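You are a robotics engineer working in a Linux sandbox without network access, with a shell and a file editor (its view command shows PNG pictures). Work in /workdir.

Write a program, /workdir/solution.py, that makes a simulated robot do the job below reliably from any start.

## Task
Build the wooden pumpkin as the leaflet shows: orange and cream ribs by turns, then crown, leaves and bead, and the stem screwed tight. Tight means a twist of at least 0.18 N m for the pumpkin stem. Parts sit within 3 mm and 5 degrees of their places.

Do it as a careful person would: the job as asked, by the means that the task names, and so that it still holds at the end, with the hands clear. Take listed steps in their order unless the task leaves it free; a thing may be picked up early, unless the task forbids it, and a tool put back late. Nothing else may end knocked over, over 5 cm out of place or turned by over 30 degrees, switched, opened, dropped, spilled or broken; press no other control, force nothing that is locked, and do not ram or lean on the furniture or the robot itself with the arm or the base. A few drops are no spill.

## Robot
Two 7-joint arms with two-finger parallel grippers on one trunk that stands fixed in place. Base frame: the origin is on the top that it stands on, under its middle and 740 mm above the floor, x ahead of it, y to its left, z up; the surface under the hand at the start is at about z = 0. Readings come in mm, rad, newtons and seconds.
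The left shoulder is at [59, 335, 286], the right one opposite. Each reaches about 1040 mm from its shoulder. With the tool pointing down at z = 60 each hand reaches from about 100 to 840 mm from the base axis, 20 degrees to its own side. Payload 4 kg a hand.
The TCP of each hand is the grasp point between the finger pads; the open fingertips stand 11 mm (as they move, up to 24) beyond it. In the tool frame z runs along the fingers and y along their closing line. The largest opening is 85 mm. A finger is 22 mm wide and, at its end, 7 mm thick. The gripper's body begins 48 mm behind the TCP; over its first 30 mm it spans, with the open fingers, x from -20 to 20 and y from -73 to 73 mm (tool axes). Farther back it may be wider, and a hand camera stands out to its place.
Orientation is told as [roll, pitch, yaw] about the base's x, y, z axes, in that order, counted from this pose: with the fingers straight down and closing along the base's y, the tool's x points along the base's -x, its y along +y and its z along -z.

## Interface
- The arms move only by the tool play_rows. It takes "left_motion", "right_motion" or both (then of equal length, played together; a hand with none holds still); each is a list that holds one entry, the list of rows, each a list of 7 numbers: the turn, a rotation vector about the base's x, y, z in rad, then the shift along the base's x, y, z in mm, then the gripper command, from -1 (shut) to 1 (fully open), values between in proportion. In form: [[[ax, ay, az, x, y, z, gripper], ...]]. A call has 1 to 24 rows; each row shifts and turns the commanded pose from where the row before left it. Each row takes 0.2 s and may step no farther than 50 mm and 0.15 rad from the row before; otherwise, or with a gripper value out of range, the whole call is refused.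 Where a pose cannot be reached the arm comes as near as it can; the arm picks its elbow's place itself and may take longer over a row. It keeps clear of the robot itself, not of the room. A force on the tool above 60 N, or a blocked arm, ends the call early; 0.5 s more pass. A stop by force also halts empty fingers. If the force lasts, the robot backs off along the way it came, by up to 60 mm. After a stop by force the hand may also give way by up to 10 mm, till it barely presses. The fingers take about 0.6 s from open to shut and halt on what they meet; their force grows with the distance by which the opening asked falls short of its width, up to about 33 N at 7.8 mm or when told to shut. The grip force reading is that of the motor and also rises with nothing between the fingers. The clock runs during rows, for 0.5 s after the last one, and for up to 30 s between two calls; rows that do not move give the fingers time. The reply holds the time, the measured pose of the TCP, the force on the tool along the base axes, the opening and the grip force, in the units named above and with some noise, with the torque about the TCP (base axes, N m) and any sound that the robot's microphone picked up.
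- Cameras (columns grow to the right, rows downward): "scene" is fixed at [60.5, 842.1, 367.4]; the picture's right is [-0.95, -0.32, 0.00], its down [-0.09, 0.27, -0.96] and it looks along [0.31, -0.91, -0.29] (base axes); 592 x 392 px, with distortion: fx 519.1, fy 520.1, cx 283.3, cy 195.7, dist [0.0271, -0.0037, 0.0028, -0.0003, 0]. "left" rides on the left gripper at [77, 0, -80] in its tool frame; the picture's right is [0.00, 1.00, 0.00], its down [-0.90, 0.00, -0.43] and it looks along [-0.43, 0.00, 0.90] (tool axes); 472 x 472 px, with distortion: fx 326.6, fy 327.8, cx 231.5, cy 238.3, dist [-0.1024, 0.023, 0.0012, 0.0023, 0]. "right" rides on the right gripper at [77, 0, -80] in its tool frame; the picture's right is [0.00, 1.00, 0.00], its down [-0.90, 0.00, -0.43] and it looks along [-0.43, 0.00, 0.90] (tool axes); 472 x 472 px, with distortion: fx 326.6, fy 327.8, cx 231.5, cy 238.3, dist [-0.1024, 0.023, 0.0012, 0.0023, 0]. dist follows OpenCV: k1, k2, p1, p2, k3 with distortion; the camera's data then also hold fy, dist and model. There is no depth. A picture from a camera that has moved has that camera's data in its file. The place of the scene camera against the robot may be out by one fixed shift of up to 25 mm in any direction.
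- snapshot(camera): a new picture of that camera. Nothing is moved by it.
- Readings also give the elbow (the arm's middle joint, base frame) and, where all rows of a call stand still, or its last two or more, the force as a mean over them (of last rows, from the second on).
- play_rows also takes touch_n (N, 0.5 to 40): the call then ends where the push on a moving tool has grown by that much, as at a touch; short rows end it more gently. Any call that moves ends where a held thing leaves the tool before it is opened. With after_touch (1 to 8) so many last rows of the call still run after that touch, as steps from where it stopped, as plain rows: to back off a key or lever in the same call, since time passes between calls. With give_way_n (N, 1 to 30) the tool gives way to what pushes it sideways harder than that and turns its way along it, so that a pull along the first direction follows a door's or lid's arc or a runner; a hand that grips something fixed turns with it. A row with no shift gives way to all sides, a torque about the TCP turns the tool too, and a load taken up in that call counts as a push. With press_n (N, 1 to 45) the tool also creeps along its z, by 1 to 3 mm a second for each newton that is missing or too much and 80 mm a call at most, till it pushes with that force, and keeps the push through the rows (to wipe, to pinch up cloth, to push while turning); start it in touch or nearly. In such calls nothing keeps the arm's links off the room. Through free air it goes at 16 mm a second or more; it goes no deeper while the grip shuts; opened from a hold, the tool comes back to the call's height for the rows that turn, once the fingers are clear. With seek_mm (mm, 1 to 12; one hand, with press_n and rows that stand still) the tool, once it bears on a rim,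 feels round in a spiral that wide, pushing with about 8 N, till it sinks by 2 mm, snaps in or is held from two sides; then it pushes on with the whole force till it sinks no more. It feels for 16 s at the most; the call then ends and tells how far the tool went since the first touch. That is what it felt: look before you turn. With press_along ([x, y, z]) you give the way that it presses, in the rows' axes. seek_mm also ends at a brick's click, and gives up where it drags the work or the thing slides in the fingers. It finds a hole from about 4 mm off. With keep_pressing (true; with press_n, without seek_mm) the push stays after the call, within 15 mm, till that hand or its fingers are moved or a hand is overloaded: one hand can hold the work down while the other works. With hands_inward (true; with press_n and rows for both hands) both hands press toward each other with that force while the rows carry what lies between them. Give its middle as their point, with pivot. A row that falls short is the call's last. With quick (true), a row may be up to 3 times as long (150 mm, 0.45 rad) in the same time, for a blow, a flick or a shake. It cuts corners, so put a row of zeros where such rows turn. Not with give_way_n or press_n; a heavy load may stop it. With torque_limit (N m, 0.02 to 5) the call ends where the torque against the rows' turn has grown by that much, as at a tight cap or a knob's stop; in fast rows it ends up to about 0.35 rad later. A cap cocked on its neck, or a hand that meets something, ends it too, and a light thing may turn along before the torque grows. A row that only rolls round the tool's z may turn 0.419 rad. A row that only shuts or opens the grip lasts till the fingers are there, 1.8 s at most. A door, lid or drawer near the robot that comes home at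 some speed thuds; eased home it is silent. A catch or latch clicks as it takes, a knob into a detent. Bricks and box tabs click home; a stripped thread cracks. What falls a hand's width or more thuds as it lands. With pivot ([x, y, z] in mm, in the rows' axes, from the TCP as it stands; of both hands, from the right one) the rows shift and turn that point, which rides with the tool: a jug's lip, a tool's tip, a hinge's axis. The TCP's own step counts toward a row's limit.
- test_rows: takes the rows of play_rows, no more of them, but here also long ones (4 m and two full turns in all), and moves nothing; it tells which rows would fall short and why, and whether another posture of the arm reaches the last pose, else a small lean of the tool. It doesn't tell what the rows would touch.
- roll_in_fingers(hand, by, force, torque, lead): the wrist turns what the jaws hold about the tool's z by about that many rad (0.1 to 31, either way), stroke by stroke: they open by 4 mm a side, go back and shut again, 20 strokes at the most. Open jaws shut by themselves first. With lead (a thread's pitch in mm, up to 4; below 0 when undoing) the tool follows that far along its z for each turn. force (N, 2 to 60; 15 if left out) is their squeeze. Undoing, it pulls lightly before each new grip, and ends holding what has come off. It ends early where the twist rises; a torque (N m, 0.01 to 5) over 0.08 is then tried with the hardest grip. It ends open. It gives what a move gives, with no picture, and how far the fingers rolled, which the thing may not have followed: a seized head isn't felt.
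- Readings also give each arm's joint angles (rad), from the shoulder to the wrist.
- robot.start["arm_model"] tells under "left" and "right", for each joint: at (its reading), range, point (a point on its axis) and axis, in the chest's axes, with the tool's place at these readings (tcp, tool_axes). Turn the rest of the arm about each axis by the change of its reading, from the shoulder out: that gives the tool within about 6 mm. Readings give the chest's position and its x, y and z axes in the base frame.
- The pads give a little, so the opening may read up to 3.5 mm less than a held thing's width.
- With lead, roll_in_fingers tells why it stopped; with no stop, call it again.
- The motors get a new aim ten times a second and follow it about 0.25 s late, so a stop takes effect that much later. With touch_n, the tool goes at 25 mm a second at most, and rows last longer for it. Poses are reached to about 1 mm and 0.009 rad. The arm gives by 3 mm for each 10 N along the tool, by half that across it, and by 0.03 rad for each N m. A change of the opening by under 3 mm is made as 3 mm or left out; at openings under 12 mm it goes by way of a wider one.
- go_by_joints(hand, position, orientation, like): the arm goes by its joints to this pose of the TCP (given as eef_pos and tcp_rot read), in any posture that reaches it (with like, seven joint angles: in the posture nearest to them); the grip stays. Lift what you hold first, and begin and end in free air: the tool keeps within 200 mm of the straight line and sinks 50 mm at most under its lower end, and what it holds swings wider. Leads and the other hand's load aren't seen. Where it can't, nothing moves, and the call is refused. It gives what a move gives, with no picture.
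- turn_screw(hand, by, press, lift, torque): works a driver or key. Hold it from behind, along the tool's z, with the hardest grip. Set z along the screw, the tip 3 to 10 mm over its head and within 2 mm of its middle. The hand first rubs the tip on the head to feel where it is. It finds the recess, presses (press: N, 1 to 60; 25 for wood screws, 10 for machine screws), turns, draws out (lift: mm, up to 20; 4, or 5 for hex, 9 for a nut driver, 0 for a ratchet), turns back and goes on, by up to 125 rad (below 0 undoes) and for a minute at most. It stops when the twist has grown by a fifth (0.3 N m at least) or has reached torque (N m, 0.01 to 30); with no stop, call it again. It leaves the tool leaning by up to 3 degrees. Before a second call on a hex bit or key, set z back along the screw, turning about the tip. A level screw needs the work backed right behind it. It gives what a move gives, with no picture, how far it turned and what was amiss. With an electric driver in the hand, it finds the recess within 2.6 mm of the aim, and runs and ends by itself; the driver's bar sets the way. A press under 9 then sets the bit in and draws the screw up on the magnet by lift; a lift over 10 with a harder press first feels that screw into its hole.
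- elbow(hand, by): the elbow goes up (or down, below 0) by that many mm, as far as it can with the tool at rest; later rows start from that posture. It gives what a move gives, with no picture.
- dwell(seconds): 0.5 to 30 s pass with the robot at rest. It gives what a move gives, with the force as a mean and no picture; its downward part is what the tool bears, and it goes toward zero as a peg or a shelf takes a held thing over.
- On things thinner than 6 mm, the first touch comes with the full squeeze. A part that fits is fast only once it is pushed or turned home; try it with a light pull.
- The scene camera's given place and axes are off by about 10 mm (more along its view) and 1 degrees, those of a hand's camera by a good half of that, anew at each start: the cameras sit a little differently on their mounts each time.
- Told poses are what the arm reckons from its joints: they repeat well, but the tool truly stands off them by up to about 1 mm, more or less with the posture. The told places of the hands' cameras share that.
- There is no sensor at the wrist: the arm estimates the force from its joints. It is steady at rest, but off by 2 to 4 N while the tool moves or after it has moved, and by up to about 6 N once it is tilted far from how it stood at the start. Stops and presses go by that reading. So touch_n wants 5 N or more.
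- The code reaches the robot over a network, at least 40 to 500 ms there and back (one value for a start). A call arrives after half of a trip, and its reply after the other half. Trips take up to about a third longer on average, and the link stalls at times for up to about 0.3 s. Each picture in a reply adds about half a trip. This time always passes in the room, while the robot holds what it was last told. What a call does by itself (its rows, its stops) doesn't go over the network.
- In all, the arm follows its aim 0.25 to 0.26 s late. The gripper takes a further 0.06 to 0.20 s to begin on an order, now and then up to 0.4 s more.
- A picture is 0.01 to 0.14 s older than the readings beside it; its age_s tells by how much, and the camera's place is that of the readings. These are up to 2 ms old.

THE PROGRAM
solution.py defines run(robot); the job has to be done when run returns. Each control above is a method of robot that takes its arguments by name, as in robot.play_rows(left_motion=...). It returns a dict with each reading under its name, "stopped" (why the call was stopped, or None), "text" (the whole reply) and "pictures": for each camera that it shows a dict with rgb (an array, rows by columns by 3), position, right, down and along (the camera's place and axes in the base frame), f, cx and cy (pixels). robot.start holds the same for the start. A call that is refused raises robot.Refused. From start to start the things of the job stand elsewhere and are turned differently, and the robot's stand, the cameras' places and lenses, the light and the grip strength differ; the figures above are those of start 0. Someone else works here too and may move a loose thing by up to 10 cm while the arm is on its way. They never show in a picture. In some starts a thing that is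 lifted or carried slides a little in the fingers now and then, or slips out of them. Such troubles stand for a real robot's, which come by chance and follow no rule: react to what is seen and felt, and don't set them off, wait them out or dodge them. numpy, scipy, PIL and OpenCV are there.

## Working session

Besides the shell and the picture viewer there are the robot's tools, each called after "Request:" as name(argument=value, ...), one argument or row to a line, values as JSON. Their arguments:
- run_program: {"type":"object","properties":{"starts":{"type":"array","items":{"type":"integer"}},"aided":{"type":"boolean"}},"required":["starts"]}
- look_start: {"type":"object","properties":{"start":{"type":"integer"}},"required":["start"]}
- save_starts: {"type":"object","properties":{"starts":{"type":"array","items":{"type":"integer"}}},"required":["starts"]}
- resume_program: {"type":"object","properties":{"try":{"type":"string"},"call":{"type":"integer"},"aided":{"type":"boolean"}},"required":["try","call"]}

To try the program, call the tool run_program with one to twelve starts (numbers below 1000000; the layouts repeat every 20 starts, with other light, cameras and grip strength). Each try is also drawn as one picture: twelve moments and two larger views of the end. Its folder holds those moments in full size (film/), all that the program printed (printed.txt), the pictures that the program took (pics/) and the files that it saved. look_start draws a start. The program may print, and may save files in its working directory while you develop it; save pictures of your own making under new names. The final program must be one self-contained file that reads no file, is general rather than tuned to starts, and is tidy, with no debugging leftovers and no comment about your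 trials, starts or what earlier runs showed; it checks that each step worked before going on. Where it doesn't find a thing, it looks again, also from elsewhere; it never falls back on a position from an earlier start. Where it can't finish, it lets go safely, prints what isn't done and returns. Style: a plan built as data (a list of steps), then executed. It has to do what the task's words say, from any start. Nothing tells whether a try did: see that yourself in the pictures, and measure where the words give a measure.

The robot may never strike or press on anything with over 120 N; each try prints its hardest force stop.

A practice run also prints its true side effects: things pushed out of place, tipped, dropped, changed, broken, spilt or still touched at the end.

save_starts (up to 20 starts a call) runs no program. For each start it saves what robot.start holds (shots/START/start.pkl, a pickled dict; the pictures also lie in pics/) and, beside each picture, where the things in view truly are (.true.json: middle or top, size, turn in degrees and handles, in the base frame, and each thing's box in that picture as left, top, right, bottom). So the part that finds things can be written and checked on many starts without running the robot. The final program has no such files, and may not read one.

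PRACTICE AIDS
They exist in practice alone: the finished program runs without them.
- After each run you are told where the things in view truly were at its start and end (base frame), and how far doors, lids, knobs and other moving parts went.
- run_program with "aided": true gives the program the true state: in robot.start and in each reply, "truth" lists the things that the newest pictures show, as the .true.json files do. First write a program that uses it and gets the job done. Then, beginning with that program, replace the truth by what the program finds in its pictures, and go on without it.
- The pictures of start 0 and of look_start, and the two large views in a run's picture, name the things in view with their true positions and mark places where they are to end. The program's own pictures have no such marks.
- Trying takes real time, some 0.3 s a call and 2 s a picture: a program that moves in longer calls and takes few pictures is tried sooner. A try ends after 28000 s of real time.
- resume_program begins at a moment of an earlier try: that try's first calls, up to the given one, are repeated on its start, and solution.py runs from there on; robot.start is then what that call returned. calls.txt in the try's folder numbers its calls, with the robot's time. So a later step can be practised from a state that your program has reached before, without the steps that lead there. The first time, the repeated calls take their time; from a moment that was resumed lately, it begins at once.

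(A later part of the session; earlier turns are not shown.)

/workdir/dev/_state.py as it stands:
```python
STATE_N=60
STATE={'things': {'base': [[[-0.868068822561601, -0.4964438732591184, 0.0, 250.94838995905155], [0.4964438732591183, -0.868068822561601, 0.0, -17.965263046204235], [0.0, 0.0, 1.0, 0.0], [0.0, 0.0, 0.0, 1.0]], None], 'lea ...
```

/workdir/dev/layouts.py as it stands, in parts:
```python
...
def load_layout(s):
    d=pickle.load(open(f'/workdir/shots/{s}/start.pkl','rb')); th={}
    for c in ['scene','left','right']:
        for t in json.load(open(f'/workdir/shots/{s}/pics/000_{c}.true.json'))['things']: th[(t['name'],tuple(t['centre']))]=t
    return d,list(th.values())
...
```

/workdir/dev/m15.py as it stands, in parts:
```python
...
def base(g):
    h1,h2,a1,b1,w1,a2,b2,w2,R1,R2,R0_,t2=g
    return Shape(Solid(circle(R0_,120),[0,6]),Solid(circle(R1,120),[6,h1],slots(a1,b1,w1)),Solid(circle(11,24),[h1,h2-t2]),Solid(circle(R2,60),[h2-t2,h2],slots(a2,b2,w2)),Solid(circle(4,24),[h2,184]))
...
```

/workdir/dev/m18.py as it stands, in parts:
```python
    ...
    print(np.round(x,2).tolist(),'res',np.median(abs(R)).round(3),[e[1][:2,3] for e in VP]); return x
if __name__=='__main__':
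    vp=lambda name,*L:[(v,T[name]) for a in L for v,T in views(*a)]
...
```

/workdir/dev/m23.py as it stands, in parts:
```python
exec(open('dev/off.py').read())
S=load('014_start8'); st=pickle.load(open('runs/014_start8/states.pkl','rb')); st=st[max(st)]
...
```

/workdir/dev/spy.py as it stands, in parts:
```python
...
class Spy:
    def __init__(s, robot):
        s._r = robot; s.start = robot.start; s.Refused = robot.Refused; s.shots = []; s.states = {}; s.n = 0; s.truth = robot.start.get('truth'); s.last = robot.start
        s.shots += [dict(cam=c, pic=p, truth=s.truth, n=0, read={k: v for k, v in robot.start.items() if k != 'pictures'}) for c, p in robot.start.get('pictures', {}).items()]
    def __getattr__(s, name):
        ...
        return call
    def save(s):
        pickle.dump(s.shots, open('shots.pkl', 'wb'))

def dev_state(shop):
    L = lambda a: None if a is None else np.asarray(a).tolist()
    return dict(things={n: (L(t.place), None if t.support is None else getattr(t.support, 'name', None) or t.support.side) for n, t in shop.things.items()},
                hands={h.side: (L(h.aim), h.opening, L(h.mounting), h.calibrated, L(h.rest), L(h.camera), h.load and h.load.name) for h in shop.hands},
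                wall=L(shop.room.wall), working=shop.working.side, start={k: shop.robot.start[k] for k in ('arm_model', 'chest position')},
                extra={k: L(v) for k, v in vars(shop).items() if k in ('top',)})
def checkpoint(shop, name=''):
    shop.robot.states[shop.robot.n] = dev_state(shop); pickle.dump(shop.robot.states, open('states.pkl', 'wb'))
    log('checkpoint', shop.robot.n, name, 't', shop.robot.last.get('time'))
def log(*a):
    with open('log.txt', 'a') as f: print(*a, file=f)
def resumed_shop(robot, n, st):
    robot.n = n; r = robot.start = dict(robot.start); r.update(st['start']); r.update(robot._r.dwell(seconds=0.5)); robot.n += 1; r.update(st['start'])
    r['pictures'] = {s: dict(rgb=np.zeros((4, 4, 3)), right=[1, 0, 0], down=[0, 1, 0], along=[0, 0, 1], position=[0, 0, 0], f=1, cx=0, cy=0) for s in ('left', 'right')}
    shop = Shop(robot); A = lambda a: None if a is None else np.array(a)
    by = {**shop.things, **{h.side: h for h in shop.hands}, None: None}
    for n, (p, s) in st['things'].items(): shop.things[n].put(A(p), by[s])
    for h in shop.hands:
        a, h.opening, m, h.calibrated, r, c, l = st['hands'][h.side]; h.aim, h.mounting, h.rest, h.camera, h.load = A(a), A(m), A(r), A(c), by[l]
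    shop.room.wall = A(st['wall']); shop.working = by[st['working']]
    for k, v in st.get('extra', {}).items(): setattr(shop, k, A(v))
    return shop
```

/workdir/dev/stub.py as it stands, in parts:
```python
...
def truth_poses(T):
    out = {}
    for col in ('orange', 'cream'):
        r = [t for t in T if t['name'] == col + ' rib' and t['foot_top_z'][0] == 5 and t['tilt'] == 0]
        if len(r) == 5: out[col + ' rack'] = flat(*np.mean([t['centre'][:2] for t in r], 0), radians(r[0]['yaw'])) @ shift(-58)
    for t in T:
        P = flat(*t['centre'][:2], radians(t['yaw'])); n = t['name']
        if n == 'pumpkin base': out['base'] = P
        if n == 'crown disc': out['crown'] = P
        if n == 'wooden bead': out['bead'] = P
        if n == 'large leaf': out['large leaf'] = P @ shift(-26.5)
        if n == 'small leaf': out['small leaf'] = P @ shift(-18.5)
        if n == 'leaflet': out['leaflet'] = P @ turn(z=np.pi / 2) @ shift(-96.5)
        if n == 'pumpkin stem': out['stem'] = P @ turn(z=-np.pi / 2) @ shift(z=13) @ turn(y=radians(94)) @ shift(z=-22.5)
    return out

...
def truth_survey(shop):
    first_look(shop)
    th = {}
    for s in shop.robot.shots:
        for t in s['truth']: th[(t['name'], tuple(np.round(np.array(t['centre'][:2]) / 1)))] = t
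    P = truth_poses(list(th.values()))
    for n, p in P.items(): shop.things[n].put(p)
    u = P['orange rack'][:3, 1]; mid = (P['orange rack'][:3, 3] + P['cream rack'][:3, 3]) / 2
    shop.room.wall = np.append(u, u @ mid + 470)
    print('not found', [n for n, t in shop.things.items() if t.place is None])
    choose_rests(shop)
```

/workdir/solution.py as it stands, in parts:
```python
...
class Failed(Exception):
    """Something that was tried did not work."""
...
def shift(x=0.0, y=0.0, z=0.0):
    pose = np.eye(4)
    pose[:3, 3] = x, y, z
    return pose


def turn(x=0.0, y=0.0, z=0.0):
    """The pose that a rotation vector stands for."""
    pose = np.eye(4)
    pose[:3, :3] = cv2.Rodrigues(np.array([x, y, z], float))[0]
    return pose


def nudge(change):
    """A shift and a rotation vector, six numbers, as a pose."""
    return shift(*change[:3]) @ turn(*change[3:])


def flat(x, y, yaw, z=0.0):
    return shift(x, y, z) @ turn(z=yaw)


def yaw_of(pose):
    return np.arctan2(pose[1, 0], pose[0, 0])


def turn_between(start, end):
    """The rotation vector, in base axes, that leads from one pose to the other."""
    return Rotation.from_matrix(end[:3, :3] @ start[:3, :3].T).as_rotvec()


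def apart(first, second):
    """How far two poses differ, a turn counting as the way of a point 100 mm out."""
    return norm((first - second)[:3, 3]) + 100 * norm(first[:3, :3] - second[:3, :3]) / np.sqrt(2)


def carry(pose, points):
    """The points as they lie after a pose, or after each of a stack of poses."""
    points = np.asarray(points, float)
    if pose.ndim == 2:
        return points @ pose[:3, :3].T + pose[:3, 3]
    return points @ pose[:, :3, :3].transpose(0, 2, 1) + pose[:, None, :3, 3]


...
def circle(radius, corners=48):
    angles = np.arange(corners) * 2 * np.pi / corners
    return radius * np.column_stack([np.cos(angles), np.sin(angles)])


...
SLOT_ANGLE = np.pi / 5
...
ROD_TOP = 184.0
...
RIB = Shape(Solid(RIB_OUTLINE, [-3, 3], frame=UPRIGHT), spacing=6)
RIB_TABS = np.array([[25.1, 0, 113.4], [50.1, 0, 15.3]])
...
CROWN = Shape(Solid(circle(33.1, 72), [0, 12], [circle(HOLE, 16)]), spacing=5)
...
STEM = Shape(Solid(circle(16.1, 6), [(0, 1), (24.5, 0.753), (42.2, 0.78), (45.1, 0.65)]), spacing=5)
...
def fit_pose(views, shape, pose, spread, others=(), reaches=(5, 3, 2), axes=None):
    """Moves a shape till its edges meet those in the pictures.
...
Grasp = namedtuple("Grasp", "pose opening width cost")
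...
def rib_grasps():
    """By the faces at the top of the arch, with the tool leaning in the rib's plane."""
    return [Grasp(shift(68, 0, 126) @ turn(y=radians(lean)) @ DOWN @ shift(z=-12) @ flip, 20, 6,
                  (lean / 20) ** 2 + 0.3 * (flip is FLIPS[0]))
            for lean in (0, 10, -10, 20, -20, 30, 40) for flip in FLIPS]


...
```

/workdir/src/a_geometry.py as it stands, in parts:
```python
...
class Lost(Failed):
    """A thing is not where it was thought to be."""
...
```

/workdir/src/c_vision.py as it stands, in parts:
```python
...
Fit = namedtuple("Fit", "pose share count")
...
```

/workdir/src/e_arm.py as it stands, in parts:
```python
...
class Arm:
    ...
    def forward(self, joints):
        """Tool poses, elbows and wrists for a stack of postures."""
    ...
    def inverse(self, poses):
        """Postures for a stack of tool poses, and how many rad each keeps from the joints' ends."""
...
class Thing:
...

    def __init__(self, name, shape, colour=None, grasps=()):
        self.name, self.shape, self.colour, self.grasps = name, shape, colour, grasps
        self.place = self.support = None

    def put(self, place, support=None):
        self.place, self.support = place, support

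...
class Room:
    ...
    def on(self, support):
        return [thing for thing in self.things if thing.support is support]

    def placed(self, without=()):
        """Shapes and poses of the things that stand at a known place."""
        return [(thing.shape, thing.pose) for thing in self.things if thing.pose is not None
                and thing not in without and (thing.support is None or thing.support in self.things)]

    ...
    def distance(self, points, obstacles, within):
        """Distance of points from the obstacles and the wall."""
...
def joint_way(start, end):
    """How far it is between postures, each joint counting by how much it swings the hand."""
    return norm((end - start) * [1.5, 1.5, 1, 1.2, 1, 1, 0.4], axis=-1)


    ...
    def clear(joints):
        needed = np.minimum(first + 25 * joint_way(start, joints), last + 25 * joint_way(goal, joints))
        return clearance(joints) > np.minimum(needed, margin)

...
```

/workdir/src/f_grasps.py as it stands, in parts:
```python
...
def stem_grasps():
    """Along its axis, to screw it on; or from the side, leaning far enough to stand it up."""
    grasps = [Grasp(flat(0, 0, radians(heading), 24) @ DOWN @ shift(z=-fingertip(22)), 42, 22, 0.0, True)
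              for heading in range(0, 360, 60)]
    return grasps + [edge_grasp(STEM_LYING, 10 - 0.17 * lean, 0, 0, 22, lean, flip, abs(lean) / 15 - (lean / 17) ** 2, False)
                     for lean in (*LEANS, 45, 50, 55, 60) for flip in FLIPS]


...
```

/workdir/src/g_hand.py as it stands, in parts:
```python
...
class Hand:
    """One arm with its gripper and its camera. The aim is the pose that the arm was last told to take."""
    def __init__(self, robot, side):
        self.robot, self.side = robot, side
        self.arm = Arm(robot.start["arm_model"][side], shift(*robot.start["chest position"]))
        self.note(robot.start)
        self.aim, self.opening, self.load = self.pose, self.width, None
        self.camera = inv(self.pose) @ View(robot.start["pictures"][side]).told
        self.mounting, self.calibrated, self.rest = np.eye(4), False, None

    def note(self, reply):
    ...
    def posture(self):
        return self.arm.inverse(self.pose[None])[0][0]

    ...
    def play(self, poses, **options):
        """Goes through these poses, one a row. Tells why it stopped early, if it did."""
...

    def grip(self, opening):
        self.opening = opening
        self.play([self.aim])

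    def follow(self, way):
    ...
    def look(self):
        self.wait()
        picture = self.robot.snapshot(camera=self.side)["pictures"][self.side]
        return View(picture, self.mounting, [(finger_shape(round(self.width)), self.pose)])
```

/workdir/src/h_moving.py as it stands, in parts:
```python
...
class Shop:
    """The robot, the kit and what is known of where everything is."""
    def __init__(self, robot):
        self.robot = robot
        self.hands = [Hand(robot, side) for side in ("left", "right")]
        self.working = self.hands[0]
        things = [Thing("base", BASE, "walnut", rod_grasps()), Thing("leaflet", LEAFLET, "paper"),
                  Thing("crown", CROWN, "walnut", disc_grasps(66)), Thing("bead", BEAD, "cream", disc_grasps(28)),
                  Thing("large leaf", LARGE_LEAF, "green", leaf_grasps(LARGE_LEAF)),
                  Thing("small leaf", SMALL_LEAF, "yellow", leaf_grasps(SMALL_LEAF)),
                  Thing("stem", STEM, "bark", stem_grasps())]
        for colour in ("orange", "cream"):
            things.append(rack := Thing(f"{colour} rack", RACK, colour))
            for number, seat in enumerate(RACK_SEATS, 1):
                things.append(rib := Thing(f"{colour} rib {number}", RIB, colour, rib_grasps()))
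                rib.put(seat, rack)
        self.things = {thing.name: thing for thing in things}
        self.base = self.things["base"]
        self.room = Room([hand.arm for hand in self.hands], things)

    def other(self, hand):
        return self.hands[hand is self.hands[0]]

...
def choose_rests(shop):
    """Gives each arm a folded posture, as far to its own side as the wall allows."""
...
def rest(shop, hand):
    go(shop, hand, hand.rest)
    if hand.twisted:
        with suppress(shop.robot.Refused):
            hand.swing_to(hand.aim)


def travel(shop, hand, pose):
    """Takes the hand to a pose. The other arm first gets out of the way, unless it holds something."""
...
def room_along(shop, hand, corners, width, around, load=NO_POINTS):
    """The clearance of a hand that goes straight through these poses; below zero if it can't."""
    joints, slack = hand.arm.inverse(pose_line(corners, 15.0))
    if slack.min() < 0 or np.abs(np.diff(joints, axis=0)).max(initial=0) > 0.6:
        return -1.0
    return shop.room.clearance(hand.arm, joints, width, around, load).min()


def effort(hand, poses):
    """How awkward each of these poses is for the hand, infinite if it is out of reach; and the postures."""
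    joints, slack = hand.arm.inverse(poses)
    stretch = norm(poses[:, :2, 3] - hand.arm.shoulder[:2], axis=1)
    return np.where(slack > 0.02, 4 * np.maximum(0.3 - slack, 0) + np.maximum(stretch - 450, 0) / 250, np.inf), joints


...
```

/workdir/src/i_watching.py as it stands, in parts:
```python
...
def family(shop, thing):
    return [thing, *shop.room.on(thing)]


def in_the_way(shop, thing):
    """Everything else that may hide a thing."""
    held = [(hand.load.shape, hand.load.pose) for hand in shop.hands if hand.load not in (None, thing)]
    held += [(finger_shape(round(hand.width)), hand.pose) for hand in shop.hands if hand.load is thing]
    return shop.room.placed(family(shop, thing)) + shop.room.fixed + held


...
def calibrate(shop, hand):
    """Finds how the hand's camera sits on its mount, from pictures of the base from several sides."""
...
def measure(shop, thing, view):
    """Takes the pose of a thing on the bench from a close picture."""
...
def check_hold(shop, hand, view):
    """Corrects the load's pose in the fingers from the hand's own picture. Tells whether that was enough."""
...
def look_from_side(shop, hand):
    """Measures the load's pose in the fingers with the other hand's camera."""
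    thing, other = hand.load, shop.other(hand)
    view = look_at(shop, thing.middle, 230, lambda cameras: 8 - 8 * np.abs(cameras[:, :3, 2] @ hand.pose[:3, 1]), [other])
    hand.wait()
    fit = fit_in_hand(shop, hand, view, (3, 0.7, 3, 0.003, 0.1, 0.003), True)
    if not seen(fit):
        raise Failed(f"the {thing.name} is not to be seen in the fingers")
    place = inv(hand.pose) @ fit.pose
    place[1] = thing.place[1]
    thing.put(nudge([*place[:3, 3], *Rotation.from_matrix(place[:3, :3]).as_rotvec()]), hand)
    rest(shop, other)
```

```bash
cd /workdir; python - <<'EOF'
p='/workdir/src/i_watching.py'; s=open(p).read()
s=s.replace("(3, 0.7, 3, 0.003, 0.1, 0.003), True)","(3, 0.7, 3, 0, 0.1, 0), True)")
s=s.replace('''    place[1] = thing.place[1]
    thing.put(nudge([*place[:3, 3], *Rotation.from_matrix(place[:3, :3]).as_rotvec()]), hand)
''','''    place[1, 3] = thing.place[1, 3]
    thing.put(place, hand)
''')
open(p,'w').write(s)
p='/workdir/src/g_hand.py'; s=open(p).read()
s=s.replace("self.aim, self.opening, self.load = self.pose, self.width, None","self.aim, self.opening, self.load, self.grasp = self.pose, self.width, None, None")
s=s.replace('''    def grip(self, opening):
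        self.opening = opening
        self.play([self.aim])
''','''    def glide(self, *corners, **options):
        """A move that is meant to meet nothing."""
        if stopped := self.move(*corners, **options):
            raise Failed(stopped)

    def grip(self, opening):
        self.opening = opening
        self.play([self.aim])
''')
open(p,'w').write(s)
p='/workdir/src/e_arm.py'; s=open(p).read()
s=s.replace('''    def __init__(self, name, shape, colour=None, grasps=()):
        self.name, self.shape, self.colour, self.grasps = name, shape, colour, grasps
''','''    def __init__(self, name, shape, colour, grasps=(), restings=(np.eye(4),)):
        self.name, self.shape, self.colour, self.grasps, self.restings = name, shape, colour, grasps, restings
''')
open(p,'w').write(s)
p='/workdir/src/h_moving.py'; s=open(p).read()
s=s.replace('''"bark", stem_grasps())]''','''"bark", stem_grasps(), [STEM_LYING, np.eye(4)])]''').replace("RIB, colour, rib_grasps()))","RIB, colour, rib_grasps(), RIB_LYING))")
open(p,'w').write(s)
EOF
cat > src/j_handling.py <<'EOF'


# ------------------------------------------------------------------ choosing how to bring a part to its place

class Spot:
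    """A place for a part: on the bench (support None), on a thing, or in the air for the taker's move."""

    def __init__(self, place, support=None, cost=0.0, taker=None):
        self.place, self.support, self.cost, self.taker = place, support, cost, taker
        self.pose = place if support is None else support.pose @ place


Move = namedtuple("Move", "hand grasp goal cost")
STAND_OFF = shift(z=-85)


def way_out(thing, pose, support, tool):
    """The tool's poses as it draws a part from its place out into free air."""
    if support is None:
        return [tool, shift(z=12) @ tool, shift(z=12) @ tool @ shift(z=-40)]
    if thing.shape is RIB:
        return [tool, shift(z=14) @ tool, shift(*pose[:3, :3] @ [20, 0, 44]) @ tool]
    return [tool, shift(z=max(ROD_TOP - pose[2, 3], 0) + 30) @ tool]


def room_at(shop, hand, thing, grasp, spot):
    """The clearance for taking a part from this spot, or for leaving it there."""
    around, load = shop.around(hand, family(shop, thing)), carry(inv(grasp.pose), thing.shape.points)
    on_rod = spot.support is shop.base and thing.shape is not RIB
    tool = shift(z=12 * on_rod) @ spot.pose @ grasp.pose
    if spot.taker:
        return room_to_hand_over(shop, hand, thing, tool, load, spot)
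    room = room_along(shop, hand, [tool, tool @ STAND_OFF], grasp.opening, around)
    if room > 0:
        way = way_out(thing, spot.pose, spot.support, tool)
        room = min(room, room_along(shop, hand, way, grasp.width, around),
                   room_along(shop, hand, way[-1:], grasp.width, around, load))
    return room


def room_to_hand_over(shop, giver, thing, tool, load, spot):
    taker, grasp = spot.taker.hand, spot.taker.grasp
    other_tool, postures = spot.pose @ grasp.pose, giver.arm.inverse(np.array([tool, tool @ STAND_OFF]))[0]
    around = shop.around(taker, [thing], postures[0])
    room = room_along(shop, taker, [other_tool, other_tool @ STAND_OFF], grasp.opening, around)
    if room > 0:
        around = shop.around(giver, [thing], taker.arm.inverse(other_tool[None])[0][0])
        room = min(room, room_along(shop, giver, [tool, tool @ STAND_OFF], 42, around),
                   room_along(shop, giver, [tool], 42, shop.around(giver, [thing]), load))
    return room


def choose_move(shop, thing, start, goals, holds, onward=None):
    """The easiest move from a spot (None: the part is in the hand) to any goal from which onward finds a way."""
    options, places = [], np.array([goal.pose for goal in goals]).reshape(-1, 1, 4, 4)
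    for hand, grasps in holds:
        grasps = [grasp for grasp in grasps if grasp.fits or not any(goal.support is shop.base for goal in goals)]
        tools = np.array([grasp.pose for grasp in grasps]).reshape(-1, 4, 4)
        costs, joints = np.array([grasp.cost + 0.7 * (hand is not shop.working) for grasp in grasps]), hand.posture[None]
        if start and grasps:
            efforts, joints = effort(hand, start.pose @ tools)
            costs += efforts + 0.3 * effort(hand, start.pose @ tools @ STAND_OFF)[0]
        usable = np.nonzero(np.isfinite(costs))[0]
        if len(usable) and goals:
            efforts, there = effort(hand, (places @ tools[usable]).reshape(-1, 4, 4))
            total = (efforts.reshape(len(goals), -1) + costs[usable] + np.array([[goal.cost] for goal in goals])
                     + 0.2 * joint_way(there.reshape(len(goals), -1, 7), joints[usable] if start else joints))
            options += [(total[k, n], hand, grasps[usable[n]], goals[k]) for k, n in np.argwhere(np.isfinite(total))]
    room_to_take, leads_on, checks, best = {}, lru_cache(maxsize=None)(onward or bool), 0, None
    for cost, hand, grasp, goal in sorted(options, key=lambda option: option[0]):
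        if best and cost >= best.cost - 0.3 or checks > (60 if best else 600):
            break
        if (hand, id(grasp)) not in room_to_take:
            room_to_take[hand, id(grasp)] = room_at(shop, hand, thing, grasp, start) if start else 7
        room = room_to_take[hand, id(grasp)]
        if room > 1 and (not best or cost + max(7 - room, 0) < best.cost):
            room, checks = min(room, room_at(shop, hand, thing, grasp, goal)), checks + 1
            if room > 1 and (not best or cost + max(7 - room, 0) < best.cost) and leads_on(goal):
                best = Move(hand, grasp, goal, cost + max(7 - room, 0))
    return best


def free_stops(shop, thing):
    """Spots on the bench with room around them, between the things that stand on it."""
    standing = [other.middle for other in shop.things.values() if other.support is None and other.place is not None]
    hull = cv2.convexHull(np.float32(standing + [hand.arm.shoulder for hand in shop.hands])[:, :2])
    points = np.array([(x, y, 5.0) for x in range(-100, 700, 50) for y in range(-600, 601, 50)
                       if cv2.pointPolygonTest(hull, (x, y), False) > 0])
    obstacles = shop.room.placed([thing]) + shop.room.fixed
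    room = shop.room.distance(points, obstacles, 200) - norm(thing.shape.high - thing.shape.middle)
    costs = np.maximum(130 - room, 0) / 30 + norm(points[:, :2] - (380, 0), axis=1) / 200
    return [Spot(flat(*points[k, :2], radians(yaw)) @ resting, cost=costs[k])
            for k in np.argsort(costs)[:25] if room[k] > 25 for yaw in range(0, 360, 30) for resting in thing.restings]


def meetings(thing, taker):
    """Spots in the air in front of the robot, for passing a part to the hand that makes this move."""
    poses = np.array([flat(x, y, radians(yaw), 330) @ turn(x=radians(tilt)) @ turn(y=radians(lean)) @ shift(*-thing.shape.middle)
                      for x, y in ((380, 0), (380, 130), (380, -130), (280, 0)) for yaw in range(0, 360, 30)
                      for tilt in (-50, -35, 35, 50) for lean in (0, -25, 25)])
    costs = effort(taker.hand, poses @ taker.grasp.pose)[0] + effort(taker.hand, poses @ taker.grasp.pose @ STAND_OFF)[0]
    return [Spot(pose, cost=cost, taker=taker) for pose, cost in zip(poses, costs) if np.isfinite(cost)]


def holds_of(shop, thing, start):
    if start is None:
        return [(thing.support, [thing.support.grasp._replace(pose=inv(thing.place))])]
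    return [(hand, thing.grasps) for hand in shop.hands]


def last_move(shop, thing, start, goals):
    """A move that takes a part to one of its goals; a rib that is taken by its edges goes by way of the other hand."""
    holds = holds_of(shop, thing, start)
    move = choose_move(shop, thing, start, goals, holds)
    if move or thing.shape is not RIB or start and start.support:
        return move
    moves = []
    for giver, grasps in holds:
        if taker := choose_move(shop, thing, None, goals, [(shop.other(giver), thing.grasps)]):
            by_edges = [grasp for grasp in grasps if not grasp.fits]
            moves.append(choose_move(shop, thing, start, meetings(thing, taker), [(giver, by_edges)]))
    return min(filter(None, moves), key=lambda either: either.cost, default=None)


def next_move(shop, thing, goals):
    """The next move toward a part's goals: straight there if it can be, else to a better spot on the bench."""
    start = None if thing.support in shop.hands else Spot(thing.place, thing.support)
    move = last_move(shop, thing, start, goals)
    if not move:
        stops, holds = free_stops(shop, thing), holds_of(shop, thing, start)
        move = choose_move(shop, thing, start, stops, holds, lambda stop: last_move(shop, thing, stop, goals))
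        move = move or choose_move(shop, thing, start, stops, holds)
    if not move:
        raise Failed(f"no hand has a way to move the {thing.name}")
    return move
EOF
cat > src/k_fitting.py <<'EOF'


# ------------------------------------------------------------------ taking, passing and fitting parts

def take(shop, thing, move):
    """Takes a part from the bench, its rack or the other hand."""
    hand, grasp, support = move.hand, move.grasp, thing.support
    giver = support if support in shop.hands else None
    hand.grip(grasp.opening)
    travel(shop, hand, thing.pose @ grasp.pose @ STAND_OFF)
    if not giver:
        measure(shop, support or thing, hand.look())
    tool = thing.pose @ grasp.pose
    hand.glide(tool @ shift(z=-32))
    if hand.move(tool, step=5, touch_n=9) and apart(hand.pose, tool) > 4:
        raise Lost(thing)
    hand.grip(0)
    log("   gripped", hand.width, grasp.width, hand.force)
    if abs(hand.width - grasp.width) > 4:
        hand.grip(grasp.opening)
        raise Lost(thing)
    pose, place = thing.pose, inv(hand.pose) @ thing.pose
    closing = turn(*np.cross(place[:3, :3] @ grasp.pose[:3, 1], (0, 1, 0)))
    place = shift(y=-(closing @ place @ grasp.pose)[1, 3]) @ closing @ place
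    thing.put(place, hand)
    hand.load, hand.grasp = thing, grasp
    if giver:
        let_go(shop, giver)
    else:
        way = way_out(thing, pose, support, hand.aim)
        hand.glide(way[1], step=5)
        hand.glide(way[-1])


def let_go(shop, hand):
    hand.grip(min(hand.width + 10, 85))
    hand.load = None
    hand.glide(hand.aim @ STAND_OFF)


def know_hold(shop, hand, view):
    if not check_hold(shop, hand, view):
        look_from_side(shop, hand)
        check_hold(shop, hand, hand.look())


def pass_on(shop, thing, move):
    travel(shop, move.hand, move.goal.pose @ inv(thing.place))
    know_hold(shop, move.hand, move.hand.look())
    take(shop, thing, move.goal.taker)


def set_down(shop, thing, move):
    hand, pose = move.hand, move.goal.pose
    travel(shop, hand, way_out(thing, pose, None, pose @ inv(thing.place))[-1])
    know_hold(shop, hand, hand.look())
    hand.glide(shift(z=8) @ pose @ inv(thing.place), step=10)
    hand.move(shift(z=-10) @ hand.aim, step=2, touch_n=6)
    thing.put(pose)
    let_go(shop, hand)
    measure(shop, thing, hand.look())


def height_over(thing, seat):
    return (inv(seat) @ thing.pose)[2, 3]


def steer(hand, tip, goal):
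    """Brings a point of the load over a goal. The joints stick, so it goes by what they read."""
    for _ in range(4):
        error = (goal - carry(hand.load.pose, tip))[:2]
        if norm(error) < 0.4:
            break
        hand.glide(shift(*error * (0.9 if norm(error) > 1 else 0.7)) @ hand.aim)


def sink(hand, seat, height, force=7):
    """Lowers the load to a height over its seat, or till it is held up. Tells whether it got there."""
    stopped = hand.move(shift(z=height - 3.5 - height_over(hand.load, seat)) @ hand.aim, step=2, touch_n=force)
    log("      sink to", height, (inv(seat) @ hand.load.pose)[:3, 3], hand.force, bool(stopped))
    if stopped and hand.width < 2:
        raise Failed(stopped)
    return height_over(hand.load, seat) < height


def feel_in(hand, seat, tip, height, probes):
    """Tries to sink the load with its tip at one offset after the other."""
    for offset in probes:
        steer(hand, tip, carry(seat, tip + np.append(offset, 0)))
        if sink(hand, seat, height):
            return True
        hand.glide(shift(z=2.5) @ hand.aim, step=2.5)
    return False


PROBES = np.vstack([(0, 0), circle(1.4, 6), circle(2.7, 10)])
LOWER_TAB, UPPER_TAB = 8.7, 5.0


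def hover(shop, thing, move, entry):
    """Holds a part just over the pumpkin and measures both from there. Gives the part's seat."""
    hand = move.hand
    hand.glide(shift(z=entry + 6) @ shop.base.pose @ move.goal.place @ inv(thing.place), step=10)
    view = hand.look()
    measure(shop, shop.base, view)
    check_hold(shop, hand, view)
    seat = shop.base.pose @ move.goal.place
    hand.glide(shift(z=entry + 3) @ seat @ inv(thing.place), step=2)
    return seat


def enter_rib(shop, thing, move, probes):
    hand, seat = move.hand, hover(shop, thing, move, LOWER_TAB)
    return (feel_in(hand, seat, RIB_TABS[1], LOWER_TAB - 2, probes)
            and (sink(hand, seat, 1.5) or feel_in(hand, seat, RIB_TABS[0], 2, np.vstack([(0, 0), probes]))))


def enter_rod(shop, thing, move, probes):
    entry = ROD_TOP - move.goal.place[2, 3]
    hand, seat = move.hand, hover(shop, thing, move, entry)
    if thing.shape is STEM:
        return feel_in(hand, seat, np.zeros(3), entry - 2, probes)
    return feel_in(hand, seat, np.zeros(3), entry - 6, probes) and sink(hand, seat, 11.5 if thing.shape is CROWN else 2, 12)


def fit_part(shop, thing, move):
    """Brings the held part to its place on the pumpkin and leaves it there."""
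    hand, enter = move.hand, enter_rib if thing.shape is RIB else enter_rod

    def way_in():
        seat = shop.base.pose @ move.goal.place
        return way_out(thing, seat, shop.base, seat @ inv(thing.place))

    travel(shop, hand, way_in()[-1])
    view = hand.look()
    measure(shop, shop.base, view)
    know_hold(shop, hand, view)
    if not enter(shop, thing, move, PROBES[:7]):
        hand.glide(*way_in()[1:], step=6)
        look_from_side(shop, hand)
        if not enter(shop, thing, move, PROBES):
            hand.glide(*way_in()[1:], step=6)
            raise Failed(f"the {thing.name} does not go in")
    if thing.shape is STEM:
        screw_tight(shop, hand)
    thing.put(move.goal.place, shop.base)
    let_go(shop, hand)
    view = hand.look()
    measure(shop, shop.base, view)
    fit = fit_pose([view], thing.shape, thing.pose, (1, 1, 3, 0.03, 0.03, 0.03), in_the_way(shop, thing))
    log("   seated", round(fit.share, 2), fit.count, (inv(thing.pose) @ fit.pose)[:3, 3], 1000 * turn_between(thing.pose, fit.pose), true_offset(shop, None, thing.pose, thing))


def screw_tight(shop, hand):
    checkpoint(shop, "stem on rod")
    for _ in range(2):
        hand.note(shop.robot.roll_in_fingers(hand=hand.side, by=31, force=20, torque=0.25, lead=1.25))
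        log(hand.reply["text"])
    hand.aim = hand.pose


def bring(shop, thing, places):
    """Brings a part to one of its places on the pumpkin, by as many moves as it takes."""
    while thing.support is not shop.base:
        move = next_move(shop, thing, [Spot(place, shop.base) for place in places])
        log(thing.name, move.hand.side, "cost", round(move.cost, 2), "to", "hand" if move.goal.taker else "base" if move.goal.support else move.goal.place[:3, 3], "call", shop.robot.n, "t", shop.robot.last["time"], "cpu", round(time.process_time()))
        if move.hand.load is None:
            take(shop, thing, move)
        (pass_on if move.goal.taker else fit_part if move.goal.support else set_down)(shop, thing, move)
        checkpoint(shop, thing.name)
EOF
cat > dev/w1.py <<'EOF'


TRUE_NAMES = {'crown': 'crown disc', 'bead': 'wooden bead', 'stem': 'pumpkin stem', 'base': 'pumpkin base'}
def true_offset(shop, hand, pose, thing=None):
    thing = thing or hand.load
    middle = carry(pose, thing.shape.middle)
    tr = min([t for t in shop.robot.truth if t['name'] == TRUE_NAMES.get(thing.name, thing.name.rstrip(' 12345'))], key=lambda t: norm(t['centre'] - middle), default=None)
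    if tr is None: return 'TRUE ?'
    R = np.eye(3) if hand is None else hand.pose[:3, :3].T
    return f"TRUE {R @ (tr['centre'] - middle)} tilt {tr['tilt']} (mine {np.degrees(np.arccos(min(1, pose[2, 2]))):.1f}) yaw {tr['yaw']} (mine {np.degrees(yaw_of(pose)):.1f})"


def free_slots(shop, colour):
    taken = {round(yaw_of(t.place) / SLOT_ANGLE) % 10: t.colour for t in shop.room.on(shop.base) if t.shape is RIB}
    return [turn(z=k * SLOT_ANGLE) for k in range(10) if k not in taken and all((c == colour) == ((k - j) % 2 == 0) for j, c in taken.items())]


def work(shop, skip=()):
    T = shop.things
    steps = [(f'{c} rib {n}', lambda c=c: free_slots(shop, c)) for c in ('orange', 'cream') for n in range(1, 6)]
    first = lambda: next((t.place for t in shop.room.on(shop.base) if t.colour == 'orange'), np.eye(4))
    steps += [('crown', lambda: [flat(0, 0, radians(a), 134) for a in range(0, 360, 15)]),
              ('large leaf', lambda: [first() @ flat(0, 0, radians(200 + 72 * k), 146) for k in range(5)]),
              ('small leaf', lambda: [T['large leaf'].place @ flat(0, 0, radians(130), 8)]),
              ('bead', lambda: [flat(0, 0, radians(a), 162) for a in range(0, 360, 15)]),
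              ('stem', lambda: [flat(0, 0, radians(a), 176) for a in range(0, 360, 15)])]
    for name, places in steps:
        if name in skip: continue
        bring(shop, T[name], places())


def run(robot):
    robot = Spy(robot)
    try:
        if 'STATE' in globals():
            shop = resumed_shop(robot, STATE_N, STATE)
        else:
            shop = Shop(robot)
            truth_survey(shop)
            if shop.things['leaflet'].pose is None:
                u = shop.room.wall[:3]; mid = (shop.things['orange rack'].pose[:3, 3] + shop.things['cream rack'].pose[:3, 3]) / 2
                shop.things['leaflet'].put(flat(*(mid + 190 * u)[:2], np.arctan2(u[1], u[0])))
            for hand in shop.hands[::-1]:
                calibrate(shop, hand)
                log('   mounting', hand.mounting[:3, 3])
            checkpoint(shop, 'calibrated')
        work(shop)
    except Failed as e:
        print('FAILED', e, robot.n); log('FAILED', e, robot.n)
        robot.dwell(seconds=3)
    finally:
        robot.save()
EOF
python - <<'EOF'
p='/workdir/dev/spy.py'; s=open(p).read()
s=s.replace("L(h.camera), h.load and h.load.name)","L(h.camera), h.load and h.load.name, h.grasp and [L(h.grasp.pose), *h.grasp[1:]])")
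s=s.replace("r, c, l = st['hands'][h.side];","r, c, l, g = st['hands'][h.side]; h.grasp = g and Grasp(A(g[0]), *g[1:]);")
s=s.replace("    def save(s):\n","    def save(s):\n        pickle.dump(s.calls, open('calls.pkl', 'wb'))\n").replace("s.shots = []; s.states","s.shots = []; s.calls = []; s.states")
s=s.replace("                s.last = r\n","                s.last = r; s.calls.append((s.n, name, k, {a: b for a, b in r.items() if a not in ('pictures', 'text')}))\n")
open(p,'w').write(s)
EOF
sh dev/build.sh dev/spy.py dev/stub.py dev/w1.py; python -c "import solution"; python -m pyflakes solution.py 2>/dev/null | head
```

```text
(no output)
```

```bash
cd /workdir; cat > dev/mock.py <<'EOF'
exec(open('dev/off.py').read())
def load_layout(s):
    d=pickle.load(open(f'/workdir/shots/{s}/start.pkl','rb')); th={}
    for c in ['scene','left','right']:
        for t in json.load(open(f'/workdir/shots/{s}/pics/000_{c}.true.json'))['things']: th[(t['name'],tuple(t['centre']))]=t
    return d,list(th.values())
exec(open('dev/w1.py').read())
LOG=[]
def log(*a): LOG.append(' '.join(map(str,a)))
def checkpoint(*a): pass
class R:
    Refused=KeyError; n=0; last={'time':0}
    def __init__(s,d): s.start=d
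def play(self,poses,**o):
    if len(poses): self.aim=self.pose=poses[-1]; self.robot.last['time']+=0.2*len(poses)+0.7
    self.width=self.opening if self.opening else getattr(self,'gw',6)
Hand.play=play; Hand.twisted=False; Hand.look=lambda s:None; Hand.wait=lambda s:None
measure=lambda *a:None; check_hold=lambda *a:True; screw_tight=lambda *a:None; true_offset=lambda *a:''
_take=take
def take(shop,thing,move): move.hand.gw=move.grasp.width; _take(shop,thing,move)
def fit_pose(v,s,p,*a): return Fit(p,1,100)
def mock_shop(s):
    d,T=load_layout(s); shop=Shop(R(d)); P=truth_poses(T)
    if 'orange rack' not in P: P['orange rack']=P['cream rack']@shift(581)@turn(z=np.pi)
    if 'cream rack' not in P: P['cream rack']=P['orange rack']@shift(581)@turn(z=np.pi)
    for n,p in P.items(): shop.things[n].put(p)
    u=P['orange rack'][:3,1]; mid=(P['orange rack'][:3,3]+P['cream rack'][:3,3])/2
    shop.room.wall=np.append(u,u@mid+470)
    if 'leaflet' not in P: shop.things['leaflet'].put(flat(*(mid+190*u)[:2],np.arctan2(u[1],u[0])))
    choose_rests(shop)
    for h in shop.hands: h.aim=h.pose=h.arm.forward(h.rest[None])[0][0]
    return shop,[n for n,t in shop.things.items() if t.place is None]
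if __name__=='__main__':
  for s in map(int,sys.argv[1:]):
    LOG.clear(); shop,miss=mock_shop(s); t0=time.time()
    if 'large leaf' in miss: miss.append('small leaf')
    try: work(shop,miss); res='ok'
    except Failed as e: res='FAILED '+str(e)
    L=[l.split(' call')[0] for l in LOG if ' cost ' in l]
    print(s,res,'missing',miss,round(time.time()-t0),'s sim',round(shop.robot.last['time']),'|',' '.join(l.replace('orange rib ','o').replace('cream rib ','c').replace(' left cost ','L').replace(' right cost ','R').replace(' to base','').replace(' to ','>').replace(' leaf','') for l in L),flush=True)
EOF
(timeout 550 python dev/mock.py 0 1 2 3 4 5 6 7 8 9 > /tmp/m0.txt 2>&1 &  timeout 550 python dev/mock.py 10 11 12 13 14 15 16 17 18 19 > /tmp/m1.txt 2>&1; wait); cat /tmp/m0.txt /tmp/m1.txt
```

```text
Traceback (most recent call last):
  File "/workdir/dev/mock.py", line 37, in <module>
    try: work(shop,miss); res='ok'
         ~~~~^^^^^^^^^^^
  File "<string>", line 29, in work
  File "/workdir/src/k_fitting.py", line 165, in bring
    move = next_move(shop, thing, [Spot(place, shop.base) for place in places])
  File "/workdir/src/j_handling.py", line 130, in next_move
    stops, holds = free_stops(shop, thing), holds_of(shop, thing, start)
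                   ~~~~~~~~~~^^^^^^^^^^^^^
  File "/workdir/src/j_handling.py", line 86, in free_stops
    hull = cv2.convexHull(np.float32(standing + [hand.arm.shoulder for hand in shop.hands])[:, :2])
cv2.error: OpenCV(4.12.0) /io/opencv/modules/imgproc/src/convhull.cpp:143: error: (-215:Assertion failed) total >= 0 && (depth == CV_32F || depth == CV_32S) in function 'convexHull'

Traceback (most recent call last):
  File "/workdir/dev/mock.py", line 37, in <module>
    try: work(shop,miss); res='ok'
         ~~~~^^^^^^^^^^^
  File "<string>", line 29, in work
  File "/workdir/src/k_fitting.py", line 165, in bring
    move = next_move(shop, thing, [Spot(place, shop.base) for place in places])
  File "/workdir/src/j_handling.py", line 130, in next_move
    stops, holds = free_stops(shop, thing), holds_of(shop, thing, start)
                   ~~~~~~~~~~^^^^^^^^^^^^^
  File "/workdir/src/j_handling.py", line 86, in free_stops
    hull = cv2.convexHull(np.float32(standing + [hand.arm.shoulder for hand in shop.hands])[:, :2])
cv2.error: OpenCV(4.12.0) /io/opencv/modules/imgproc/src/convhull.cpp:143: error: (-215:Assertion failed) total >= 0 && (depth == CV_32F || depth == CV_32S) in function 'convexHull'
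```

```bash
cd /workdir; sed -i 's/cv2.convexHull(np.float32(standing + \[hand.arm.shoulder for hand in shop.hands\])\[:, :2\])/cv2.convexHull(np.float32([point[:2] for point in standing + [hand.arm.shoulder for hand in shop.hands]]))/' src/j_handling.py
export OMP_NUM_THREADS=1 OPENBLAS_NUM_THREADS=1; (timeout 550 python dev/mock.py 0 1 2 3 4 5 6 7 8 9 > /tmp/m0.txt 2>&1 &  timeout 550 python dev/mock.py 10 11 12 13 14 15 16 17 18 19 > /tmp/m1.txt 2>&1; wait); cat /tmp/m0.txt /tmp/m1.txt
```

```text
10 FAILED no hand has a way to move the small leaf missing ['bead', 'stem'] 8 s sim 311 | o1L0.51 o2L0.34 o3L0.55 o4L0.87 o5L1.3 c1L0.26 c2L0.28 c3L0.36 c4L0.86 c5R2.06 crownL1.17 largeL1.61
```

```bash
cd /workdir; export OMP_NUM_THREADS=1 OPENBLAS_NUM_THREADS=1; cat > dev/k3.py <<'EOF'
__name__='x'; exec(open('dev/mock.py').read())
shop,miss=mock_shop(0); th=shop.things['stem']
goals=[Spot(flat(0,0,radians(a),176),shop.base) for a in range(0,360,15)]
stops=free_stops(shop,th); print(len(stops))
t=time.time(); print(last_move(shop,th,stops[1],goals) is not None,time.time()-t, stops[1].pose[:3,3])
hand=shop.hands[1]; st=Spot(th.place)
for g in th.grasps[6:]:
    T=st.pose@g.pose
    print(round(g.cost,1),np.degrees(np.arccos(-T[2,2])).round(),T[2,0].round(1),'eff',effort(hand,T[None])[0],'take %.1f'%room_at(shop,hand,th,g,st),'stand',np.array([room_at(shop,hand,th,g,s) for s in stops[1:24:4]]).round())
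EOF
timeout 100 python dev/k3.py
```

```text
576
True 0.04702162742614746 [400. 100.   0.]
0.0 0.0 -0.0 eff [0.59] take 9.0 stand [-92.  -1. -92.  -1.  -1.  -1.]
0.0 0.0 0.0 eff [inf] take -1.0 stand [ -1.  -1. -74.  -1.  -1.  -1.]
0.7 10.0 0.2 eff [inf] take -1.0 stand [-73.  -1. -75.  -1.  -1.  -1.]
0.7 10.0 -0.2 eff [inf] take -1.0 stand [ -1.  -1. -75.  -1.  -1.  -1.]
0.7 10.0 -0.2 eff [0.] take 9.5 stand [-121.   -1. -121.   -1.   -1.   -1.]
0.7 10.0 0.2 eff [inf] take -1.0 stand [  -1.   -1. -121.   -1.   -1.   -1.]
1.3 20.0 0.3 eff [inf] take -1.0 stand [-52.  -1. -53.  -1.  -1.  -1.]
1.3 20.0 -0.3 eff [inf] take -1.0 stand [ -1.  -1. -53.  -1.  -1.  -1.]
1.3 20.0 -0.3 eff [0.] take 10.5 stand [-188.   -1.   -1.   -1.   -1.   -1.]
1.3 20.0 0.3 eff [inf] take -1.0 stand [-1. -1. -1. -1. -1. -1.]
1.9 30.0 0.5 eff [inf] take -1.0 stand [-29.  -1. -29.  -1.  -1.  -1.]
1.9 30.0 -0.5 eff [inf] take -1.0 stand [ -1.  -1. -12.  -1.  -1.  -1.]
1.9 30.0 -0.5 eff [0.] take 10.1 stand [-1. -1. -1. -1. -1. -1.]
1.9 30.0 0.5 eff [inf] take -1.0 stand [-1. -1. -1. -1. -1. -1.]
2.5 40.0 0.6 eff [inf] take -1.0 stand [-5. -1. -5. -1. -1. -1.]
2.5 40.0 -0.6 eff [inf] take -1.0 stand [ 7. -1. 19. -1. -1. -1.]
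2.5 40.0 -0.6 eff [0.] take 9.6 stand [-1. -1. -1. -1. -1. -1.]
2.5 40.0 0.6 eff [inf] take -1.0 stand [-1. -1. -1. -1. -1. -1.]
2.8 45.0 0.7 eff [inf] take -1.0 stand [  8.  -1.   8.  -1.  -1. -13.]
2.8 45.0 -0.7 eff [inf] take -1.0 stand [  8.  -1.  19.  -1.  -1. -10.]
3.1 50.0 0.8 eff [inf] take -1.0 stand [ 13.  -1.  19.  -1.  -1. -11.]
3.1 50.0 -0.8 eff [inf] take -1.0 stand [13. -1. 19. -1. -1. -6.]
3.4 55.0 0.8 eff [inf] take -1.0 stand [ 20.  -1.  20.  -1.  -1. -11.]
3.4 55.0 -0.8 eff [inf] take -1.0 stand [20. -1. 20. -1. -1.  4.]
3.7 60.0 0.9 eff [inf] take -1.0 stand [ 21.  -1.  21. -10.  -1. -10.]
3.7 60.0 -0.9 eff [inf] take -1.0 stand [21. -1. 21. 21. -1. 19.]
```

```bash
cd /workdir; export OMP_NUM_THREADS=1 OPENBLAS_NUM_THREADS=1; cat > dev/k3.py <<'EOF'
__name__='x'; exec(open('dev/mock.py').read())
shop,miss=mock_shop(0); th=shop.things['stem']
hand=shop.hands[1]; st=Spot(th.place); print(np.array(shop.robot.start['arm_model']['right']['range']).T,hand.arm.signs,hand.arm.lengths)
for g in th.grasps[6::3]:
    T=st.pose@g.pose; print(np.degrees(np.arccos(-T[2,2])).round(),*hand.arm.inverse(T[None]))
EOF
timeout 100 python dev/k3.py
```

```text
[[-3.05 -2.2  -3.05  0.03 -3.05 -2.04 -3.05]
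 [ 3.05  2.2   3.05  2.53  3.05  2.04  3.05]] [ 1.  1. -1.  1. -1.  1. -1.] [420.83 314.42 309.5 ]
0.0 [[-0.4   0.62  0.    2.14 -0.    0.37  0.15]] [0.15]
10.0 [[-0.38  0.59  0.    2.3  -0.36  0.09 -2.61]] [-0.13]
20.0 [[-0.34  0.61  0.    2.47 -2.88  0.28  3.09]] [-0.19]
20.0 [[-0.44  0.78  0.    1.81  0.05  0.9  -3.06]] [-0.16]
30.0 [[-0.45  0.89  0.    1.62  0.06  1.15  0.07]] [0.88]
40.0 [[-0.22  0.99  0.    2.78 -2.92  1.31  0.21]] [-0.25]
45.0 [[-0.17  1.19  0.    2.84 -2.87  1.63 -2.84]] [-0.31]
50.0 [[-0.11  1.41  0.    2.87 -2.78  1.94  0.43]] [-0.34]
60.0 [[ 0.03  1.76  0.    2.85 -2.44  2.3  -2.31]] [-0.32]
```

```bash
cd /workdir; python - <<'EOF'
p='/workdir/src/h_moving.py'; s=open(p).read()
s=s.replace('''    stretch = norm(poses[:, :2, 3] - hand.arm.shoulder[:2], axis=1)
    return np.where(slack > 0.02, 4''','''    stretch = norm(poses[:, :2, 3] - hand.arm.shoulder[:2], axis=1)
    lowest = carry(poses, [(102, 0, -85), (-57, 0, -86), (0, 0, -200)])[..., 2].min(1)
    return np.where((slack > 0.02) & (lowest > 9), 4''')
open(p,'w').write(s)
p='/workdir/src/j_handling.py'; s=open(p).read()
s=s.replace('''        if room > 1 and (not best or cost + max(7 - room, 0) < best.cost):
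            room, checks = min(room, room_at(shop, hand, thing, grasp, goal)), checks + 1
            if room > 1 and (not best or cost + max(7 - room, 0) < best.cost) and leads_on(goal):
''','''        if room > 1 and (not best or cost + max(7 - room, 0) < best.cost) and leads_on(goal):
            room, checks = min(room, room_at(shop, hand, thing, grasp, goal)), checks + 1
            if room > 1 and (not best or cost + max(7 - room, 0) < best.cost):
''')
a=s.index('def next_move')
s=s[:a]+'''def next_move(shop, thing, goals):
    """The next move toward a part's goals: straight there if it can be, else by one or two stops on the bench."""
    stops = free_stops(shop, thing)

    @lru_cache(maxsize=None)
    def first_move(start, stops_left):
        if not stops_left:
            return last_move(shop, thing, start, goals)
        return choose_move(shop, thing, start, stops, holds_of(shop, thing, start),
                           lambda stop: first_move(stop, stops_left - 1))

    here = None if thing.support in shop.hands else Spot(thing.place, thing.support)
    if move := first_move(here, 0) or first_move(here, 1) or first_move(here, 2):
        return move
    raise Failed(f"no hand has a way to move the {thing.name}")
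'''
s=s.replace("lru_cache(maxsize=None)(onward or bool), 0, None","onward or bool, 0, None")
s=s.replace("room_to_take, leads_on, checks, best = {}, onward or bool, 0, None","room_to_take, checks, best = {}, 0, None").replace("leads_on(goal)","onward(goal)").replace("holds, onward=None)","holds, onward=bool)")
open(p,'w').write(s)
EOF
export OMP_NUM_THREADS=1 OPENBLAS_NUM_THREADS=1; (for s in 0 1 2 3 4 5 6 7 8 9; do timeout 100 python dev/mock.py $s || echo $s timeout; done > /tmp/m0.txt 2>&1 &  for s in 10 11 12 13 14 15 16 17 18 19; do timeout 100 python dev/mock.py $s || echo $s timeout; done > /tmp/m1.txt 2>&1; wait); cat /tmp/m0.txt /tmp/m1.txt
```

```text
0 ok missing ['bead'] 10 s sim 412 | o1L2.21 o2L1.37 o3L0.95 o4L0.5 o5L1.8 c1R0.91 c2R0.21 c3R0.37 c4R0.6 c5R1.43 crownL1.26 largeL2.71 smallR1.86 stemR2.72>[ 419.44 -411.22   14.57] stemL7.63>[400. 100.   0.] stemL0.21
1 ok missing ['crown'] 11 s sim 401 | o1L2.17 o2L1.39 o3L0.95 o4L0.93 o5L0.82 c1R0.99 c2R0.31 c3R0.48 c4R1.77 c5L2.33 largeL0.91 smallR3.54 beadL2.58 stemR5.75>[400.  50.   0.] stemR0.51
2 ok missing [] 11 s sim 424 | o1L2.12 o2L1.36 o3L0.84 o4L0.37 o5L1.69 c1L1.07 c2L1.1 c3L1.07 c4L1.48 c5L1.94 crownR1.52 largeL1.35 smallL3.09 beadL2.03 stemR6.79>[100. 150.   0.] stemR0.72
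3 ok missing [] 11 s sim 433 | o1L0.9 o2L0.62 o3L0.44 o4L0.35 o5L0.74 c1R1.0 c2R0.46 c3R0.94 c4R1.77 c5L3.35 crownR0.9 largeL3.78 smallR3.93 beadR1.17 stemR6.92>[ 400. -150.    0.] stemR0.36
4 FAILED no hand has a way to move the cream rib 5 missing [] 17 s sim 219 | o1L2.0 o2L1.46 o3L1.11 o4L0.8 o5L0.68 c1R1.08 c2R0.76 c3R1.14 c4R2.0
5 FAILED no hand has a way to move the small leaf missing [] 10 s sim 310 | o1L1.38 o2L1.06 o3L1.04 o4L0.92 o5L2.59 c1L0.25 c2L0.32 c3L0.41 c4L1.36 c5R1.64 crownL1.46 largeL1.2
6 FAILED the left hand has no clear way missing [] 1 s sim 1 | o1L0.5
7 ok missing [] 20 s sim 453 | o1L1.36 o2R1.86 o3R0.99 o4R2.68 o5R3.73 c1R0.97 c2R0.85 c3R1.64 c4R2.23 c5R7.41 crownR2.64 largeR1.14 smallR1.76 beadR2.26 stemR5.0>[ 419.44 -211.22   14.57] stemR6.45>[ 400. -150.    0.] stemR0.66
8 FAILED the right hand has no clear way missing [] 9 s sim 243 | o1L1.32 o2L1.34 o3L1.14 o4L2.61 o5L2.68 c1L0.45 c2L0.48 c3L1.36 c4L1.91 c5R3.58
9 FAILED no hand has a way to move the orange rib 4 missing ['small leaf'] 1 s sim 72 | o1L1.68 o2L1.56 o3L1.86
10 FAILED no hand has a way to move the small leaf missing ['bead', 'stem'] 9 s sim 311 | o1L0.51 o2L0.34 o3L0.55 o4L0.87 o5L1.3 c1L0.26 c2L0.28 c3L0.36 c4L0.86 c5R2.06 crownL1.17 largeL1.61
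11 ok missing [] 16 s sim 444 | o1L2.18 o2L1.37 o3L0.94 o4L0.78 o5L2.3 c1R0.98 c2R0.3 c3R0.5 c4R0.79 c5R6.73 crownL2.76 largeL0.66 smallR5.43 beadR1.36 stemR2.72>[361.22  19.44  14.57] stemL5.74>[350.   0.   0.] stemL0.22
12 FAILED the left hand has no clear way missing ['large leaf', 'small leaf'] 3 s sim 112 | o1L0.7 o2L0.7 o3L0.99 o4L1.05 o5L1.22
13 ok missing [] 10 s sim 415 | o1L0.93 o2L0.58 o3L0.43 o4L0.85 o5L1.33 c1L0.29 c2L0.32 c3L0.55 c4L0.95 c5L1.51 crownL0.71 largeL0.34 smallL1.14 beadL0.43 stemL4.53>[ 200. -150.    0.] stemL0.73
14 FAILED no hand has a way to move the small leaf missing ['stem'] 11 s sim 308 | o1L2.2 o2L1.39 o3L0.91 o4L0.46 o5L1.52 c1R0.95 c2R0.26 c3R0.42 c4R0.62 c5R1.11 crownR1.09 largeL1.61
15 FAILED the left hand has no clear way missing ['large leaf', 'small leaf'] 9 s sim 262 | o1L1.8 o2R1.56 o3R0.41 o4R0.33 o5R0.39 c1R0.71 c2R0.55 c3R0.48 c4R0.47 c5R1.5 crownL6.91
16 ok missing ['bead', 'stem'] 9 s sim 332 | o1L1.16 o2L1.22 o3L0.96 o4L1.62 o5L1.78 c1L0.42 c2L0.43 c3L1.21 c4L1.26 c5L2.98 crownL1.18 largeL1.14 smallL1.37
17 FAILED no hand has a way to move the bead missing [] 15 s sim 338 | o1L0.54 o2L0.36 o3L0.48 o4L0.74 o5L2.33 c1L0.23 c2L0.23 c3L0.33 c4L0.83 c5L1.42 crownL0.71 largeL1.48 smallR5.51
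18 ok missing ['bead'] 14 s sim 421 | o1L0.51 o2L0.35 o3L0.57 o4L0.75 o5L1.59 c1L0.25 c2L0.27 c3L0.36 c4L0.93 c5R1.95 crownL1.15 largeL4.22 smallR2.51 stemL2.46>[ 130.56 -161.22   14.57] stemL6.02>[ 100. -150.    0.] stemL0.6
19 FAILED the left hand has no clear way missing [] 1 s sim 1 | o1L0.69
```

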